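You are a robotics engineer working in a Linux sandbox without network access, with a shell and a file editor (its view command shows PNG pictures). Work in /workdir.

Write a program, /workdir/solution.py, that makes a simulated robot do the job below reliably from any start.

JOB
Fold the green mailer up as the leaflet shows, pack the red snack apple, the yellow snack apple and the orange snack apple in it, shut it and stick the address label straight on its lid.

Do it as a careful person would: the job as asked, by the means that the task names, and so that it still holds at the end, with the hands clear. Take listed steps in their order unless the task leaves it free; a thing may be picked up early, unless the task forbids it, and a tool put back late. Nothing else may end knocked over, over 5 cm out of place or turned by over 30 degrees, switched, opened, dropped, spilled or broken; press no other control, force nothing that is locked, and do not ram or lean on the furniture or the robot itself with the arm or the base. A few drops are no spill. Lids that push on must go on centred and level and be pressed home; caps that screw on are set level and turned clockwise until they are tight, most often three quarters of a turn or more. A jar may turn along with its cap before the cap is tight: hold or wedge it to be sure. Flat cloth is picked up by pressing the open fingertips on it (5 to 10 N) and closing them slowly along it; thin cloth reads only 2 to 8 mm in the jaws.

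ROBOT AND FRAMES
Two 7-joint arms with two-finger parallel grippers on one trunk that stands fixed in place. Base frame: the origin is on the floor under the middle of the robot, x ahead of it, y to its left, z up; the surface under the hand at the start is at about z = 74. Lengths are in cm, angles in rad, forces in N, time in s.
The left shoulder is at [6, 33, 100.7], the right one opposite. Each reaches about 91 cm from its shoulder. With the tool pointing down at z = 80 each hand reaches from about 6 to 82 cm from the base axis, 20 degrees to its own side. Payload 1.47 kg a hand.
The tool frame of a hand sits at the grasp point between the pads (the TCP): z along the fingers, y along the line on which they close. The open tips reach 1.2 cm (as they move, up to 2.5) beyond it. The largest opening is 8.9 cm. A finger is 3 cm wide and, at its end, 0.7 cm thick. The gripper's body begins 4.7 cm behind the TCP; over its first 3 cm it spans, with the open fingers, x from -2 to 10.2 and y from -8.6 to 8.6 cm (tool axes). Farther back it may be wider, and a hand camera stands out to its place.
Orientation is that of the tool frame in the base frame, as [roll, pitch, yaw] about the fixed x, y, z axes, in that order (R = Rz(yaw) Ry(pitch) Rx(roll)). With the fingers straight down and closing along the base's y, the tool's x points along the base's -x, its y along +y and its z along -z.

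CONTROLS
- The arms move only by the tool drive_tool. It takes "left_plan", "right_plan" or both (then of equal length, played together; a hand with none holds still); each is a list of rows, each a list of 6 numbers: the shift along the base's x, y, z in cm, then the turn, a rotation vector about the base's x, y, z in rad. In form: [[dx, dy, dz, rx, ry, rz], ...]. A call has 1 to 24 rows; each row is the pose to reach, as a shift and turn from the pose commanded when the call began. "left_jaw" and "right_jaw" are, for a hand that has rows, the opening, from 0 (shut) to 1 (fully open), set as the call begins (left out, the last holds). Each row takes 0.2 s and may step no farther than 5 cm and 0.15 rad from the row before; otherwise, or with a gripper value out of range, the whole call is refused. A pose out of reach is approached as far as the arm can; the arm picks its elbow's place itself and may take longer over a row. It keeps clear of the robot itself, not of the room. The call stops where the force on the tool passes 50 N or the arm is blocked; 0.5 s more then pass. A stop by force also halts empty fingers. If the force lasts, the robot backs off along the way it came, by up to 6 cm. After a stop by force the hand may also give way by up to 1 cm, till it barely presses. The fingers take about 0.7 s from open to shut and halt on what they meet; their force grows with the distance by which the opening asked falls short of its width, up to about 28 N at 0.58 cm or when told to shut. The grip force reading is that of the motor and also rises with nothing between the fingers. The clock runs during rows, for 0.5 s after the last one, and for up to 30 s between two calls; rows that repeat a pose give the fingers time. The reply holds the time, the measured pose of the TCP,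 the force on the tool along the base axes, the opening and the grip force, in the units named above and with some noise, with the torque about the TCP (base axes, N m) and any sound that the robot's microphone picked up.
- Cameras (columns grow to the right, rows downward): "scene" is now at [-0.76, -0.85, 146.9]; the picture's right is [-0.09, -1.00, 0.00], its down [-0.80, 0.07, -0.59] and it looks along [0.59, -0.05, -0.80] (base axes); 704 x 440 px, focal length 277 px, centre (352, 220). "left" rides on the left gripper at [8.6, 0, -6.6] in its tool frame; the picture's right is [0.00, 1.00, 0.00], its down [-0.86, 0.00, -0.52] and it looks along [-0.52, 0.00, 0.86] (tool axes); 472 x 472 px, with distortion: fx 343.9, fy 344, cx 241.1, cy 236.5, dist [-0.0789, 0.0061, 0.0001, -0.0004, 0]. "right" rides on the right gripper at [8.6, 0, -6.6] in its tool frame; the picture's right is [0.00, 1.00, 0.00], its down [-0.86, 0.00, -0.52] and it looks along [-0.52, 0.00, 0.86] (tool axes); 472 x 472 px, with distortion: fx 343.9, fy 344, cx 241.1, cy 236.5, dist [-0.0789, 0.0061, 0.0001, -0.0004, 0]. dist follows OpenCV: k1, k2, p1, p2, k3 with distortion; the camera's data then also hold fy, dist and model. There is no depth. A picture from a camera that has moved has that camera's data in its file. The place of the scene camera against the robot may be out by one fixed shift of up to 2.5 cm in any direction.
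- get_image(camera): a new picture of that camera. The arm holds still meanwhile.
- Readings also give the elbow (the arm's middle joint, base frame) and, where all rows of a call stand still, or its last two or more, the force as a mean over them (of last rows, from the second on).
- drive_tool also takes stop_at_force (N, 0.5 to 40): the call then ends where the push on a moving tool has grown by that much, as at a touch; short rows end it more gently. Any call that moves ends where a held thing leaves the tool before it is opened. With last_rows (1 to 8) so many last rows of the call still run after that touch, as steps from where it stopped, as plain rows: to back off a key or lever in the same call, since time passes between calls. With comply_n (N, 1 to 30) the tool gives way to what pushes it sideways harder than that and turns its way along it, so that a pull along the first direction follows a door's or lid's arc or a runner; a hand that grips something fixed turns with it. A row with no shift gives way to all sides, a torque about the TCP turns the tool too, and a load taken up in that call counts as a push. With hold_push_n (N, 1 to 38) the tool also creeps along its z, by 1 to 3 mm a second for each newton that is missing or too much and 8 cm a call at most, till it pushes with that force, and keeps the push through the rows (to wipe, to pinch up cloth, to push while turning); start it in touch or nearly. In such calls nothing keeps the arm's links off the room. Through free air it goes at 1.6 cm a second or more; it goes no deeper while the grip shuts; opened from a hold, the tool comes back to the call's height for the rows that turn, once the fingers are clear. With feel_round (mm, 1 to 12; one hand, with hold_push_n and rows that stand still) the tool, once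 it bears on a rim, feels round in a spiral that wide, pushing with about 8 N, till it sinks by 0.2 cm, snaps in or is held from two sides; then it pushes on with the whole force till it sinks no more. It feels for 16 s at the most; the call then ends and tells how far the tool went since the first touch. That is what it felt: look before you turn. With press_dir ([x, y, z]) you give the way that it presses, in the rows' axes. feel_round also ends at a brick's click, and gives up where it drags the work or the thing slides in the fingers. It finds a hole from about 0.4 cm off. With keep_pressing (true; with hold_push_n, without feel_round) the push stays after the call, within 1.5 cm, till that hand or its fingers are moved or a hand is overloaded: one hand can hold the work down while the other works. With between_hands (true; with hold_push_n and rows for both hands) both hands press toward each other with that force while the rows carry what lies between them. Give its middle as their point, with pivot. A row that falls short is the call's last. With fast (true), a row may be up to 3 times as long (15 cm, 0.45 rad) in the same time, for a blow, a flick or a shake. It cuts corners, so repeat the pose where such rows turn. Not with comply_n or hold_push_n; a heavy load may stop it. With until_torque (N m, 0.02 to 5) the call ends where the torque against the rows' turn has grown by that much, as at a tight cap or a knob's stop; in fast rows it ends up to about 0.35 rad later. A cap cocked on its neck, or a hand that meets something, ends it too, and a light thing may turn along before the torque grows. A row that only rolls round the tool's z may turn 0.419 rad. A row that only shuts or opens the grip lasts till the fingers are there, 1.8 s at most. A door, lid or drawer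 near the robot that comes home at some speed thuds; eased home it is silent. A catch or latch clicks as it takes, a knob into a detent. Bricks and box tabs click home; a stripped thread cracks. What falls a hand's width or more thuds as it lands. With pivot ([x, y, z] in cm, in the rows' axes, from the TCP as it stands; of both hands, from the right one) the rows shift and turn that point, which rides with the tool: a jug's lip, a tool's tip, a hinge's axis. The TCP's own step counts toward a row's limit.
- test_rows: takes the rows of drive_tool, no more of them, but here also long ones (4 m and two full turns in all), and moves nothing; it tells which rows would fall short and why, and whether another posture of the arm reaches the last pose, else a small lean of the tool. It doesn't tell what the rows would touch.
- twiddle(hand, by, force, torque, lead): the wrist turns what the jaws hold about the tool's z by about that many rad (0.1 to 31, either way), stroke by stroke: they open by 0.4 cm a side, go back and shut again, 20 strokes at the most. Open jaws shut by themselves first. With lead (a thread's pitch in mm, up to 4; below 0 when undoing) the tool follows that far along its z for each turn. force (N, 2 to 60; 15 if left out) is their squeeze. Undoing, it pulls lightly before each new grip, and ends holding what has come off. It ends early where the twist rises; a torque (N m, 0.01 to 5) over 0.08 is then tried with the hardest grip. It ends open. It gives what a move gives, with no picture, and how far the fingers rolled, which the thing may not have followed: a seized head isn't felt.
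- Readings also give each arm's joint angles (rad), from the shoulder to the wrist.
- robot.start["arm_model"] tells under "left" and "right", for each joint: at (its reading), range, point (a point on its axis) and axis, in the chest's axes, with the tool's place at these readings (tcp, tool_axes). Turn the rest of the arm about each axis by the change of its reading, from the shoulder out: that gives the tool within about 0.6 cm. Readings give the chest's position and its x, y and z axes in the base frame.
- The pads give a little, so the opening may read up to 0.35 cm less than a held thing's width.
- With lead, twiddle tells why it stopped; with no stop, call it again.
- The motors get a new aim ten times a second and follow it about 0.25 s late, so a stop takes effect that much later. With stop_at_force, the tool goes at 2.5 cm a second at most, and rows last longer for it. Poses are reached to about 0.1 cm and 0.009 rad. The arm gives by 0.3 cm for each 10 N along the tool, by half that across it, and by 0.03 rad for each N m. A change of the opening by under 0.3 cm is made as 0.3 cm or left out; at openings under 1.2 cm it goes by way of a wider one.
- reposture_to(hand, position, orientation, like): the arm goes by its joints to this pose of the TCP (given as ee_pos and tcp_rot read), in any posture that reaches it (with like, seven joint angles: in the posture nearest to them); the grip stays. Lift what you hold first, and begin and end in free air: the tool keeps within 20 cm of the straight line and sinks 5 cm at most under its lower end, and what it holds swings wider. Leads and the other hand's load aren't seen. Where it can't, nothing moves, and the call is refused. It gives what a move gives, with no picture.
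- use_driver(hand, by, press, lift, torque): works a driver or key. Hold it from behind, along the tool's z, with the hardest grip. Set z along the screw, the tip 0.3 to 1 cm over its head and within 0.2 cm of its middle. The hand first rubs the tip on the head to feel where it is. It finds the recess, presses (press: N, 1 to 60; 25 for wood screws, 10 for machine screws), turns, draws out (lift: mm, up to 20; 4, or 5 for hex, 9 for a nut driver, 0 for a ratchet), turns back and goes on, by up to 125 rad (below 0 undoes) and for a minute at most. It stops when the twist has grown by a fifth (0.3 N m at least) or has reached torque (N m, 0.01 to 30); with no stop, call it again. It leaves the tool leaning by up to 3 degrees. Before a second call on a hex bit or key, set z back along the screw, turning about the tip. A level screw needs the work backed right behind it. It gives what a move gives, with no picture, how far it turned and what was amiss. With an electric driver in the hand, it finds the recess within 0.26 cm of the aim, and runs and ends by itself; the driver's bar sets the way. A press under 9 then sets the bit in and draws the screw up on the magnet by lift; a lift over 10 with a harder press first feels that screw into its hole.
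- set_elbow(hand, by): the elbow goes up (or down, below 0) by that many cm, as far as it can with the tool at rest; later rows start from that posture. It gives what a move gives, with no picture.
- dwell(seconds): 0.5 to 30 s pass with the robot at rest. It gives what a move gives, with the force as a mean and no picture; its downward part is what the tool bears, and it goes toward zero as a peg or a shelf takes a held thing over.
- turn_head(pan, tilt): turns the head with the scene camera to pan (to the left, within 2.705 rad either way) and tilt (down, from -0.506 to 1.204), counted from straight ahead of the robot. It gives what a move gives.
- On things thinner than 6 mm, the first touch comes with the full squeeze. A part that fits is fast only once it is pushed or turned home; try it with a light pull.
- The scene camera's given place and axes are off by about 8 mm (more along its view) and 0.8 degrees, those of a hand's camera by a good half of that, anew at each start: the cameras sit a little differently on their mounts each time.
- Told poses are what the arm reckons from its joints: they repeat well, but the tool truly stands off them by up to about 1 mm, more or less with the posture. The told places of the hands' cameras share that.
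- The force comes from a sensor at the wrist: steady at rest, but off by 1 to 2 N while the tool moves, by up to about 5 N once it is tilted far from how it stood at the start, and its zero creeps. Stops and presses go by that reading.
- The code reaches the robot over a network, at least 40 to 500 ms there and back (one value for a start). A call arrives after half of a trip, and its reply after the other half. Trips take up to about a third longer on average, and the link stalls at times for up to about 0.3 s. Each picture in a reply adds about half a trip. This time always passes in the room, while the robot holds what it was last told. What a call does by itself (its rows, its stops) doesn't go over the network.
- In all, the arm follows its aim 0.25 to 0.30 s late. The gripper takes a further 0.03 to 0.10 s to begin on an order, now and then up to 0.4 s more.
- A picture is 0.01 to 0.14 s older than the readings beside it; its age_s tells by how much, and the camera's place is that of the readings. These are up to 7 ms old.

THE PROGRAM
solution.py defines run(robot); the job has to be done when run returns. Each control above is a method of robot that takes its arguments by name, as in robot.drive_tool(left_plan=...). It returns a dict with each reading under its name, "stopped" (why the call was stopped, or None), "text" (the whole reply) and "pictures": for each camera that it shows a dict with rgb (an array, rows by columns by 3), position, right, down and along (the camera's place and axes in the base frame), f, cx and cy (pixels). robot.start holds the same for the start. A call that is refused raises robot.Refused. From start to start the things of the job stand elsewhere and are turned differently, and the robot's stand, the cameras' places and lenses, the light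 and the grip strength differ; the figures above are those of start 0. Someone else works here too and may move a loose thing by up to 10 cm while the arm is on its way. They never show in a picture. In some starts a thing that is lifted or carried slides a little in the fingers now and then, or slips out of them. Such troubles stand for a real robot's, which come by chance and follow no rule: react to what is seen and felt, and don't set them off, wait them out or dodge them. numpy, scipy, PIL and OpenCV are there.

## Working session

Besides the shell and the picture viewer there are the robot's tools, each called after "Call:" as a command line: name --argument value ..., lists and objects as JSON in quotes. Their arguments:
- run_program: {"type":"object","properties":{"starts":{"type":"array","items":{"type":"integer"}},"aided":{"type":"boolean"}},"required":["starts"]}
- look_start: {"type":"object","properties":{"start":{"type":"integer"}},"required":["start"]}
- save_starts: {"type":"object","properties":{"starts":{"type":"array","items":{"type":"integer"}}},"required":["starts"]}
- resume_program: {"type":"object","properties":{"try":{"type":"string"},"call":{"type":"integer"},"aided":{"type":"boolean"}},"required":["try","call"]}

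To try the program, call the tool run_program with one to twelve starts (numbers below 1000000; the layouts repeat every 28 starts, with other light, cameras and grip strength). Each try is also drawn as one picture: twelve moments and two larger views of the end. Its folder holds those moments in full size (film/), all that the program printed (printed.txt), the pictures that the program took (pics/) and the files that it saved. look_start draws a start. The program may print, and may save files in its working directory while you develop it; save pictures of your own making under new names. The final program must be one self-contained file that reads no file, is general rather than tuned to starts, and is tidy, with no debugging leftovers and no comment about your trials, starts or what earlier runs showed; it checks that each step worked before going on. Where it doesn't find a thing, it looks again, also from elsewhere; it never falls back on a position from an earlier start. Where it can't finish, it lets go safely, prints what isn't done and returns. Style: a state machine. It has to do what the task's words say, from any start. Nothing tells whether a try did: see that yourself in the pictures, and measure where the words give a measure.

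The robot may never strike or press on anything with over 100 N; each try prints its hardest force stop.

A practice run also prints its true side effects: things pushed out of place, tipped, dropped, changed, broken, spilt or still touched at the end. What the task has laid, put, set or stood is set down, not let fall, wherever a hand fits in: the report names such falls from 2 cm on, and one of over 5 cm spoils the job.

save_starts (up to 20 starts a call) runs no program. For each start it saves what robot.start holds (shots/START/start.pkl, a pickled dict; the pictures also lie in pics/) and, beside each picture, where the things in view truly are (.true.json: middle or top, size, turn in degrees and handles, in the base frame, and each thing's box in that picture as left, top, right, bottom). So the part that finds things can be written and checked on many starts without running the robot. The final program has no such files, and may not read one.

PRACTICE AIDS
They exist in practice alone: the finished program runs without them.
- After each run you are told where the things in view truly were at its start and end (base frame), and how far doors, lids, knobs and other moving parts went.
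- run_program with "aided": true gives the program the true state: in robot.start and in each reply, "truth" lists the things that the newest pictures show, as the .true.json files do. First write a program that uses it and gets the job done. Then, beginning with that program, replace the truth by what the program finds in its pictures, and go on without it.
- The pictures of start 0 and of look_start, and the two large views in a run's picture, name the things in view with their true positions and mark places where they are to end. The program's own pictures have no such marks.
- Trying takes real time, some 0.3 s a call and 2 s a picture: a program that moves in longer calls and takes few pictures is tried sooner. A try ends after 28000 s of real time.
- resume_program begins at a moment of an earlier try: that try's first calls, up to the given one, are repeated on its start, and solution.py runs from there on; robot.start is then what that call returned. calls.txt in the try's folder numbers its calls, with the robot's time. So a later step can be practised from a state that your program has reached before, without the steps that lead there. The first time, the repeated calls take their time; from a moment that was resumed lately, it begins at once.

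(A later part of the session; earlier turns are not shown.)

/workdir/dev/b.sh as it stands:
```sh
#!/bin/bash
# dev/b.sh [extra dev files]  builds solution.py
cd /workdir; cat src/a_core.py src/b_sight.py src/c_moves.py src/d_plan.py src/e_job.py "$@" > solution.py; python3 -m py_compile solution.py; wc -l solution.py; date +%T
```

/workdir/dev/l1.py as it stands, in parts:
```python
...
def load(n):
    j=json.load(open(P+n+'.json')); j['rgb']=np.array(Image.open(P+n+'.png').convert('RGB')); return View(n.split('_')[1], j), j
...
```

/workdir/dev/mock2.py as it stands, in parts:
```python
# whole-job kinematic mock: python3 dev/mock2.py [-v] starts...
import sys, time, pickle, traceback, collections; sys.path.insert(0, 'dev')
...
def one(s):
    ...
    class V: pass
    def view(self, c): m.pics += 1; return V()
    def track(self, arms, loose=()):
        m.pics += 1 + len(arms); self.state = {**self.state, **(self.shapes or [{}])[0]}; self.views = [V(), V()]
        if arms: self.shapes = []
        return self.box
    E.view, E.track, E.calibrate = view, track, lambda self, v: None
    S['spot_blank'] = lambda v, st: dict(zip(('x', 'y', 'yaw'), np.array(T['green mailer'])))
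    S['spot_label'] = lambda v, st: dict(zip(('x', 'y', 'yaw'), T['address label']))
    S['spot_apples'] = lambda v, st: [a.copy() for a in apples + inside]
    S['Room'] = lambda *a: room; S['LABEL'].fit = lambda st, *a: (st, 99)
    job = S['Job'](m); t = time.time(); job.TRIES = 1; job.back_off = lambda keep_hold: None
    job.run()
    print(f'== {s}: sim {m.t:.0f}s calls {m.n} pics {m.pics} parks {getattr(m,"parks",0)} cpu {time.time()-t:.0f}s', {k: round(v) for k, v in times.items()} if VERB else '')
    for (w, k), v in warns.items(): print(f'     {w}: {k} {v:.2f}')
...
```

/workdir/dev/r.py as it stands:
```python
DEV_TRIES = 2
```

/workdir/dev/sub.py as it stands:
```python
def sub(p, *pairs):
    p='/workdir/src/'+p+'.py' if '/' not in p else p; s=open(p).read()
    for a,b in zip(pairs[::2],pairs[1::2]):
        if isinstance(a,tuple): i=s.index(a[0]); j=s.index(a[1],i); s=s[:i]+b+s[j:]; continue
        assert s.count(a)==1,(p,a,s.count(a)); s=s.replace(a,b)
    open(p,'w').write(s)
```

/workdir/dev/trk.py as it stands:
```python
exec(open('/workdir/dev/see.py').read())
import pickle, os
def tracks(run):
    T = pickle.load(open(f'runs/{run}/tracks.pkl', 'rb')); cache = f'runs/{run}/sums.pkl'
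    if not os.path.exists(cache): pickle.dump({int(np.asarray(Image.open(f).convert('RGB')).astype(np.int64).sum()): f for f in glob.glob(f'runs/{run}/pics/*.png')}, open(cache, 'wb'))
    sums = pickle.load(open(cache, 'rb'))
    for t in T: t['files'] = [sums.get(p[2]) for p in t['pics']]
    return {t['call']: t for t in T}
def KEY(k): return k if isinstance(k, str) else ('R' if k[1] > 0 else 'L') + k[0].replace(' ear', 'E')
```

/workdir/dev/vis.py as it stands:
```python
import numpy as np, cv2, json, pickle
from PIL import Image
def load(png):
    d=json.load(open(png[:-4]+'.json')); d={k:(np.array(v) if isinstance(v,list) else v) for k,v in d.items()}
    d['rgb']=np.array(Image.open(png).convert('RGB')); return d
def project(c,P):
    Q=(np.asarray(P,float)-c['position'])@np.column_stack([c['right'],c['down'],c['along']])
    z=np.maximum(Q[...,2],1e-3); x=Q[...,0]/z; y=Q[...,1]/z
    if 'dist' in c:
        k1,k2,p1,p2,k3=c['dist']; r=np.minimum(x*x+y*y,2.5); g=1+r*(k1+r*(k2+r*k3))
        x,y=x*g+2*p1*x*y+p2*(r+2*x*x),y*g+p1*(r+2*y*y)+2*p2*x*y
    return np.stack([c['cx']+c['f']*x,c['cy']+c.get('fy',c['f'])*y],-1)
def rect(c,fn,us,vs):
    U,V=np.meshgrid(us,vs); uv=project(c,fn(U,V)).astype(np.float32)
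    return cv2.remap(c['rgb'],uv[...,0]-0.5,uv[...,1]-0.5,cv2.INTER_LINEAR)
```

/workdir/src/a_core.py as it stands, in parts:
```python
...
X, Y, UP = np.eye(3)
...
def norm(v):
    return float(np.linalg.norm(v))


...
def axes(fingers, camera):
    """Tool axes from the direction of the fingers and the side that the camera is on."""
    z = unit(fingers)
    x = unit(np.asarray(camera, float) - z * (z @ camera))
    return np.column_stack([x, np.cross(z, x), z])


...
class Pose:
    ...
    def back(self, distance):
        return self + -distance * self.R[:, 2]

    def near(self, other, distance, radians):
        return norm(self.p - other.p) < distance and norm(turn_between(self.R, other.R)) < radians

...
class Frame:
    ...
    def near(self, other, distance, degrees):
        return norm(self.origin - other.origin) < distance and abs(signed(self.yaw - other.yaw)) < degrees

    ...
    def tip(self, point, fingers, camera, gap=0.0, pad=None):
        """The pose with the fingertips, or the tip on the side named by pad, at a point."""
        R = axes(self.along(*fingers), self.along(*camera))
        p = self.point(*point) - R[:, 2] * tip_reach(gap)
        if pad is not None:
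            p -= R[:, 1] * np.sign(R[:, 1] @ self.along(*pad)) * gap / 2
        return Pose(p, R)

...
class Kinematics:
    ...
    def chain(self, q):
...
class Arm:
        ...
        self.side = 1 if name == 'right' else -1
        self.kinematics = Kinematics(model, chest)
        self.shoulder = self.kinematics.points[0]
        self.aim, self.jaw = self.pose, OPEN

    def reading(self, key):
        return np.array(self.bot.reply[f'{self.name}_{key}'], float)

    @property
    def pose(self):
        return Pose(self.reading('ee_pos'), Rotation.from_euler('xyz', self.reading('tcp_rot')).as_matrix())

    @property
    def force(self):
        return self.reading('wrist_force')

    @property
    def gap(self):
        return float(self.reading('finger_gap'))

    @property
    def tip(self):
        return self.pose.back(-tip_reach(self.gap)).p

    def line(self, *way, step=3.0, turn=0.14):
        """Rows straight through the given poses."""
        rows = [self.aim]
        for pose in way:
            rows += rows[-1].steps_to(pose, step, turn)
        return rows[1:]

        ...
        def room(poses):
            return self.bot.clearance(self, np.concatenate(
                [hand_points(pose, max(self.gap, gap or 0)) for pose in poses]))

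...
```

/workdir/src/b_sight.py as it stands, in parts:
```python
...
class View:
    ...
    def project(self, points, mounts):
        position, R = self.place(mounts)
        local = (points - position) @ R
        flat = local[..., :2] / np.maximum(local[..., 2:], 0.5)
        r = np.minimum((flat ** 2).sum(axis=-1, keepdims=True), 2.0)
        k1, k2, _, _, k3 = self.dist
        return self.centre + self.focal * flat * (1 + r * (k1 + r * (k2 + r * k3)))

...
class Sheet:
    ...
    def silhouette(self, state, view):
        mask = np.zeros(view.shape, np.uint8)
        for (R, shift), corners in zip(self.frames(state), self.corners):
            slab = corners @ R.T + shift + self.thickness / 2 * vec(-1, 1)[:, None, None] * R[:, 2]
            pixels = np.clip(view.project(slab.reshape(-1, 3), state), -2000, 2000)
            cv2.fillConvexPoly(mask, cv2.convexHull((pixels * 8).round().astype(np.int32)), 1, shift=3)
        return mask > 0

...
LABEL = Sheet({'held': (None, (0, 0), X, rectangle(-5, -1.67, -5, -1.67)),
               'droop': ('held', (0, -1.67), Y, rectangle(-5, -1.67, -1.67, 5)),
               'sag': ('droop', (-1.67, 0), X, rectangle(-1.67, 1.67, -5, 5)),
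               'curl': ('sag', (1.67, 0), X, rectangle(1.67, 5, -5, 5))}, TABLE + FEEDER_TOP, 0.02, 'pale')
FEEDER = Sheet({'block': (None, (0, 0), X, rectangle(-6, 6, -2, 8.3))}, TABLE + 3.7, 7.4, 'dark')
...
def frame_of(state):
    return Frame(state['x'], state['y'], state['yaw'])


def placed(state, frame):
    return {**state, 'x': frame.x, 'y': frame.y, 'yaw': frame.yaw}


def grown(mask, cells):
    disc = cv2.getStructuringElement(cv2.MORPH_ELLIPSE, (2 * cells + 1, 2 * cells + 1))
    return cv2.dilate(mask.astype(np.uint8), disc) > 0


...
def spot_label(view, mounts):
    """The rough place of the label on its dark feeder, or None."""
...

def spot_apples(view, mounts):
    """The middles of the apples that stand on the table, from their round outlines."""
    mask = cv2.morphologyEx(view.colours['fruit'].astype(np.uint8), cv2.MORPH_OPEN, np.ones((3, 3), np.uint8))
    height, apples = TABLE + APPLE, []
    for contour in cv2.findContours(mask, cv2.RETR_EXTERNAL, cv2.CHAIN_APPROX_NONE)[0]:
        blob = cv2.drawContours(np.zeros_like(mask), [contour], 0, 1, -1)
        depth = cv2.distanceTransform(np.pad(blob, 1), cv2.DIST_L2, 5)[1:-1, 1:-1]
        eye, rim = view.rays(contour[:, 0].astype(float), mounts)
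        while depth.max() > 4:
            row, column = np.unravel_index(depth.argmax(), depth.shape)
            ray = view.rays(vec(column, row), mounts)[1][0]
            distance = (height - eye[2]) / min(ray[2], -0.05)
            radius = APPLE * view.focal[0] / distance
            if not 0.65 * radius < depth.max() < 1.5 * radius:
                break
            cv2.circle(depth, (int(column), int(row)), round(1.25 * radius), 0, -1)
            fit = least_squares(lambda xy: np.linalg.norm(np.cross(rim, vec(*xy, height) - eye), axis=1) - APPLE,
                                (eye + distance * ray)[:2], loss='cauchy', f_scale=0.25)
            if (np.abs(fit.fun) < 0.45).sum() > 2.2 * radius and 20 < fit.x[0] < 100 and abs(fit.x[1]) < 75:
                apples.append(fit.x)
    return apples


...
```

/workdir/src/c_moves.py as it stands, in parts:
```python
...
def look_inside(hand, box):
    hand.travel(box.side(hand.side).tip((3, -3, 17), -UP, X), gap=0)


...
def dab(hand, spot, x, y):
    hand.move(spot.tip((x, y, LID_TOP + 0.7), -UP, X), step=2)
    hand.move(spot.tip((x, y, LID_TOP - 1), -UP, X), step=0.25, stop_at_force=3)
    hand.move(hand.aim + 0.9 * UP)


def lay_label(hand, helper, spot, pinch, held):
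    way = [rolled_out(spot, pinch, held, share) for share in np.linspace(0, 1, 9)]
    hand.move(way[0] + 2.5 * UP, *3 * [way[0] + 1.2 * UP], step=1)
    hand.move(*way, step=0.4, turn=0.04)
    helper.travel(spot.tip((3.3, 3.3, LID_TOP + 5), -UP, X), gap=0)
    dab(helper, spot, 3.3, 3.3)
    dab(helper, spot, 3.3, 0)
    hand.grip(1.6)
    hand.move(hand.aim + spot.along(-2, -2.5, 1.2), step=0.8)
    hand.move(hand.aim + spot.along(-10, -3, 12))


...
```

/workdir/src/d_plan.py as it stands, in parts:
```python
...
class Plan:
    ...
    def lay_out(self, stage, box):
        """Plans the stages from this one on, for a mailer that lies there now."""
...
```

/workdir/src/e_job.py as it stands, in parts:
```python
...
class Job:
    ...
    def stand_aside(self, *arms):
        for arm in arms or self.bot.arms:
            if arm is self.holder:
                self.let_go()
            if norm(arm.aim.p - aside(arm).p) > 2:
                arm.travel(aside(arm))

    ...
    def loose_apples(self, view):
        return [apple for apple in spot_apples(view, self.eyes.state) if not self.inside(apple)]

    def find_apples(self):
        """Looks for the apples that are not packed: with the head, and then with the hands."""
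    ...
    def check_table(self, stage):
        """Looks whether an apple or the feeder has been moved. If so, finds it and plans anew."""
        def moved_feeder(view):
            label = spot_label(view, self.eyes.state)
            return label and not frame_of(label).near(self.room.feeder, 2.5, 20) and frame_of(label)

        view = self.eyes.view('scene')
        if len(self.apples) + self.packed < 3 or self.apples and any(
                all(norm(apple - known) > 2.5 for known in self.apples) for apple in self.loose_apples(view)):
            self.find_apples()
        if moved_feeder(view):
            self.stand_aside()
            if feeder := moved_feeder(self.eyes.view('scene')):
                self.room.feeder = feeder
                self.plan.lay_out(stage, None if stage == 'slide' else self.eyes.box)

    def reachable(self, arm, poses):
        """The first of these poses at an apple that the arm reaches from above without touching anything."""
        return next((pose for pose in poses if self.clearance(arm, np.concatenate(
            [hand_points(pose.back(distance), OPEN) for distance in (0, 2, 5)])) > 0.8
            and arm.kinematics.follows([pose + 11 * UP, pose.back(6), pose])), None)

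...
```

```bash
cd /workdir; python3 - <<'E'
exec(open('dev/sub.py').read())
sub('c_moves', "    dab(helper, spot, 3.3, 0)\n", "", "tip((3, -3, 17), -UP, X)", "tip((3, -4.5, 17), -UP, X)")
E
head -20 dev/see.py; cat > dev/ct.py <<'E'
exec(open('/workdir/dev/trk.py').read())
import time
for run in sys.argv[1:]:
    T = tracks(run); ref = None; out = []; t0 = time.time(); n = 0
    for c, t in T.items():
        f = [f for f in t['files'] if f and 'scene' in f]
        if not f: continue
        v = load(f[0]); st = t['after']; lab = spot_label(v, st); n += 1
        ap = spot_apples(v, st); A = [np.array(a[:2]) for a in t['truth'].get('A', [])]
        if ref is None: ref = frame_of(lab)
        if lab and not frame_of(lab).near(ref, 2.5, 20): out.append((c, 'label', {k: round(float(x)) for k, x in lab.items()}))
        if not lab: out.append((c, '-'))
        for a in ap:
            d = min([norm(a - b) for b in A] + [99])
            if d > 1.2: out.append((c, 'apple', a.round(1).tolist(), round(d, 1)))
    print(run, n, f'{(time.time() - t0) / n:.2f}s', out)
E
python3 dev/ct.py 048_start8 048_start7 048_start1 048_start14 047_start3
```

```text
import sys, json, time, glob; sys.path.insert(0, 'dev')
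import vis
from PIL import Image
exec(open('src/a_core.py').read() + open('src/b_sight.py').read())
np.set_printoptions(precision=2, suppress=True, linewidth=170)
CAMS = ('scene', 'left', 'right')
M0 = {(c, i): 0.0 for c in CAMS for i in range(6)}
def V(png): return View(png[:-4].split('_')[-1], vis.load(png))
def things(s):
    T = {}
    for k in CAMS:
        for t in json.load(open(f'shots/{s}/pics/000_{k}.true.json'))['things']:
            if t['name'] == 'snack apple': T.setdefault('A', set()).add(tuple(t['centre']))
            elif 'centre' in t: T[t['name']] = (*t['centre'][:2], t.get('yaw'))
    return T
def classes(v):
    im = np.zeros((*v.shape, 3), np.uint8)
    for k, c in (('card', (0, 200, 0)), ('pale', (255, 255, 255)), ('dark', (0, 0, 200)), ('fruit', (255, 0, 0))): im[v.colours[k]] = c
    return im
def overlay(png, sheet, state, bg='pale', k=1):Traceback (most recent call last):
  File "/workdir/dev/ct.py", line 8, in <module>
    v = load(f[0]); st = t['after']; lab = spot_label(v, st); n += 1
        ^^^^
NameError: name 'load' is not defined. Did you mean: 'float'?
```

```bash
cd /workdir; sed -i 's/v = load(f\[0\])/v = V(f[0])/' dev/ct.py; python3 dev/ct.py 048_start8 048_start7 048_start1 048_start14 047_start3
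```

```text
048_start8 42 0.26s [(58, 'apple', [69.0, -25.1], 2.1), (96, 'label', {'x': 55, 'y': 39, 'yaw': -116}), (103, 'label', {'x': 55, 'y': 39, 'yaw': -116}), (125, 'label', {'x': 57, 'y': 40, 'yaw': -127}), (134, 'apple', [62.8, -38.9], 1.2), (148, 'apple', [62.3, -38.7], 1.7), (161, 'label', {'x': 56, 'y': 40, 'yaw': -127}), (174, 'label', {'x': 56, 'y': 40, 'yaw': -125}), (178, 'label', {'x': 56, 'y': 40, 'yaw': -125}), (185, 'label', {'x': 56, 'y': 40, 'yaw': -125}), (199, 'label', {'x': 56, 'y': 40, 'yaw': -125}), (217, 'label', {'x': 56, 'y': 40, 'yaw': -125}), (228, 'label', {'x': 90, 'y': 49, 'yaw': -110}), (234, 'label', {'x': 81, 'y': 28, 'yaw': -122}), (248, 'label', {'x': 81, 'y': 28, 'yaw': -120}), (266, 'label', {'x': 81, 'y': 28, 'yaw': -121}), (270, 'label', {'x': 81, 'y': 28, 'yaw': -122}), (282, 'apple', [67.4, -40.2], 3.5), (296, 'apple', [49.6, -4.8], 1.4), (321, 'label', {'x': 58, 'y': 25, 'yaw': -43}), (328, 'label', {'x': 85, 'y': 25, 'yaw': -122}), (328, 'apple', [50.5, -1.8], 1.6), (337, 'label', {'x': 85, 'y': 25, 'yaw': -122}), (337, 'apple', [50.6, -1.6], 1.7), (340, 'label', {'x': 84, 'y': 25, 'yaw': -123}), (340, 'apple', [50.6, -1.7], 1.8), (353, 'label', {'x': 71, 'y': 24, 'yaw': 19}), (353, 'apple', [50.4, -1.9], 1.7), (362, 'label', {'x': 71, 'y': 24, 'yaw': 19}), (362, 'apple', [51.1, -1.0], 1.9), (365, 'apple', [51.1, -1.2], 1.9), (372, 'apple', [50.4, -1.9], 1.8), (375, 'label', {'x': 71, 'y': 24, 'yaw': 19}), (375, 'apple', [50.4, -2.0], 1.9), (383, 'label', {'x': 71, 'y': 24, 'yaw': 18}), (383, 'apple', [50.7, -1.5], 2.2), (387, 'label', {'x': 71, 'y': 24, 'yaw': 18}), (387, 'apple', [50.7, -1.5], 2.2), (419, 'label', {'x': 56, 'y': 40, 'yaw': -126}), (456, 'label', {'x': 75, 'y': 27, 'yaw': 44})]
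048_start7 30 0.23s [(68, 'label', {'x': 54, 'y': 28, 'yaw': -159}), (75, 'label', {'x': 54, 'y': 28, 'yaw': -159}), (94, 'label', {'x': 55, 'y': 27, 'yaw': -159}), (258, 'label', {'x': 59, 'y': 36, 'yaw': -123})]
048_start1 27 0.24s [(69, 'label', {'x': 62, 'y': 28, 'yaw': -160}), (76, 'label', {'x': 62, 'y': 28, 'yaw': -160}), (96, 'label', {'x': 63, 'y': 29, 'yaw': -173}), (194, 'label', {'x': 67, 'y': 13, 'yaw': -82}), (205, 'apple', [54.8, -40.2], 2.4), (211, 'label', {'x': 67, 'y': 13, 'yaw': -82})]
048_start14 27 0.24s [(35, 'label', {'x': 90, 'y': -19, 'yaw': -110}), (53, 'label', {'x': 38, 'y': 3, 'yaw': -105}), (154, 'label', {'x': 61, 'y': 24, 'yaw': -6}), (161, 'label', {'x': 61, 'y': 24, 'yaw': -6}), (176, 'label', {'x': 61, 'y': 24, 'yaw': -6}), (204, 'apple', [64.2, -47.7], 3.1), (210, 'label', {'x': 47, 'y': 25, 'yaw': -127}), (224, 'label', {'x': 60, 'y': 24, 'yaw': 83})]
047_start3 20 0.24s [(53, 'label', {'x': 89, 'y': -12, 'yaw': 167}), (63, 'label', {'x': 89, 'y': -12, 'yaw': 168}), (77, 'label', {'x': 71, 'y': -23, 'yaw': -137}), (94, 'label', {'x': 44, 'y': 8, 'yaw': -104})]
```

```bash
cd /workdir; python3 - <<'E'
exec(open('dev/sub.py').read())
sub('a_core',
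"""    def line(self, *way, step=3.0, turn=0.14):""", '''    @property
    def links(self):
        """Points along the arm, from its shoulder to its fingers."""
        joints = np.r_[self.kinematics.chain(self.reading('joint angles'))[1], [self.pose.back(5).p]]
        return np.concatenate([np.linspace(start, end, 8) for start, end in zip(joints, joints[1:])])

    def line(self, *way, step=3.0, turn=0.14):''')
sub('b_sight',
"""def spot_apples(view, mounts):""", '''def feeder_has_left(view, state, arms):
    """Whether the feeder's place shows no feeder, as far as no arm hides it."""
    block = np.uint8(~grown(~FEEDER.silhouette(state, view) | LABEL.silhouette(state, view), 1))
    for point in np.concatenate([arm.links for arm in arms]):
        depth = (point - view.position) @ view.axes[:, 2]
        if depth > 10:
            cv2.circle(block, view.project(point, state).astype(int).tolist(), int(12 * view.focal[0] / depth), 0, -1)
    return block.sum() > 150 and view.colours['pale'][block > 0].mean() > 0.3


def spot_apples(view, mounts):''')
sub('e_job',
("        def moved_feeder(view):", "    def reachable(self, arm, poses):"),
'''        view = self.eyes.view('scene')
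        feeder_moved = feeder_has_left(view, placed(self.eyes.state, self.room.feeder), self.bot.arms)
        if len(self.apples) + self.packed < 3 or self.apples and any(
                all(norm(apple - known) > 4 for known in self.apples) for apple in self.loose_apples(view)):
            self.find_apples()
        if feeder_moved:
            self.stand_aside()
            if label := spot_label(self.eyes.view('scene'), self.eyes.state):
                self.room.feeder = frame_of(label)
                self.plan.lay_out(stage, None if stage == 'slide' else self.eyes.box)

''')
sub('dev/mock2.py', "S['Room'] = lambda", "S['feeder_has_left'] = lambda *a: False; S['Room'] = lambda")
E
cat > /tmp/t.py <<'E'
exec(open('/workdir/dev/trk.py').read())
for run in ('048_start8','048_start7','048_start1','048_start14','047_start3'):
    T = tracks(run); t = list(T.values())[0]; v = V([f for f in t['files'] if f and 'scene' in f][-1]); st = t['after']; lab = spot_label(v, st); out=[]
    for dx, dy in ((0,0),(1,0),(0,1),(3,0),(0,3),(-3,0),(0,-3),(0,6)):
        state = {**st, **lab, 'x': lab['x']+dx, 'y': lab['y']+dy}
        block = ~grown(~FEEDER.silhouette(state, v) | LABEL.silhouette(state, v), 1); out.append((int(block.sum()), round(float(v.colours['pale'][block].mean()),2)))
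    print(run, out)
E
python3 /tmp/t.py; python3 dev/mock2.py 12 | head -3; echo "DEV_TRIES = 3" > dev/r.py; dev/b.sh dev/log.py dev/r.py
```

```text
048_start8 [(689, 0.04), (684, 0.07), (677, 0.12), (654, 0.34), (691, 0.46), (720, 0.46), (665, 0.48), (700, 0.82)]
048_start7 [(562, 0.05), (557, 0.18), (574, 0.17), (547, 0.55), (569, 0.49), (573, 0.57), (529, 0.48), (595, 0.75)]
048_start1 [(1116, 0.08), (1068, 0.12), (1114, 0.21), (1065, 0.42), (1118, 0.53), (1144, 0.53), (1056, 0.49), (1142, 0.88)]
048_start14 [(805, 0.03), (770, 0.18), (828, 0.24), (778, 0.79), (854, 0.53), (814, 0.83), (720, 0.44), (913, 0.78)]
047_start3 [(694, 0.04), (673, 0.1), (703, 0.16), (667, 0.46), (723, 0.55), (725, 0.55), (665, 0.56), (753, 0.94)]
The mailer is folded, packed, shut and labelled.
== 12: sim 843s calls 351 pics 136 parks 2 cpu 17s 
     front_wall/fold_front_wall: hands 3.19
2296 solution.py
15:01:44
```

```bash
cd /workdir && ls && wc -l src/* solution.py && cat dev/b.sh
```

```text
__pycache__
dev
pics
runs
shots
solution.py
src
src_ctx5
src_ctx6
src_ctx8
start0
   396 src/a_core.py
   438 src/b_sight.py
   484 src/c_moves.py
   335 src/d_plan.py
   542 src/e_job.py
  2296 solution.py
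  4491 total
#!/bin/bash
# dev/b.sh [extra dev files]  builds solution.py
cd /workdir; cat src/a_core.py src/b_sight.py src/c_moves.py src/d_plan.py src/e_job.py "$@" > solution.py; python3 -m py_compile solution.py; wc -l solution.py; date +%T
```

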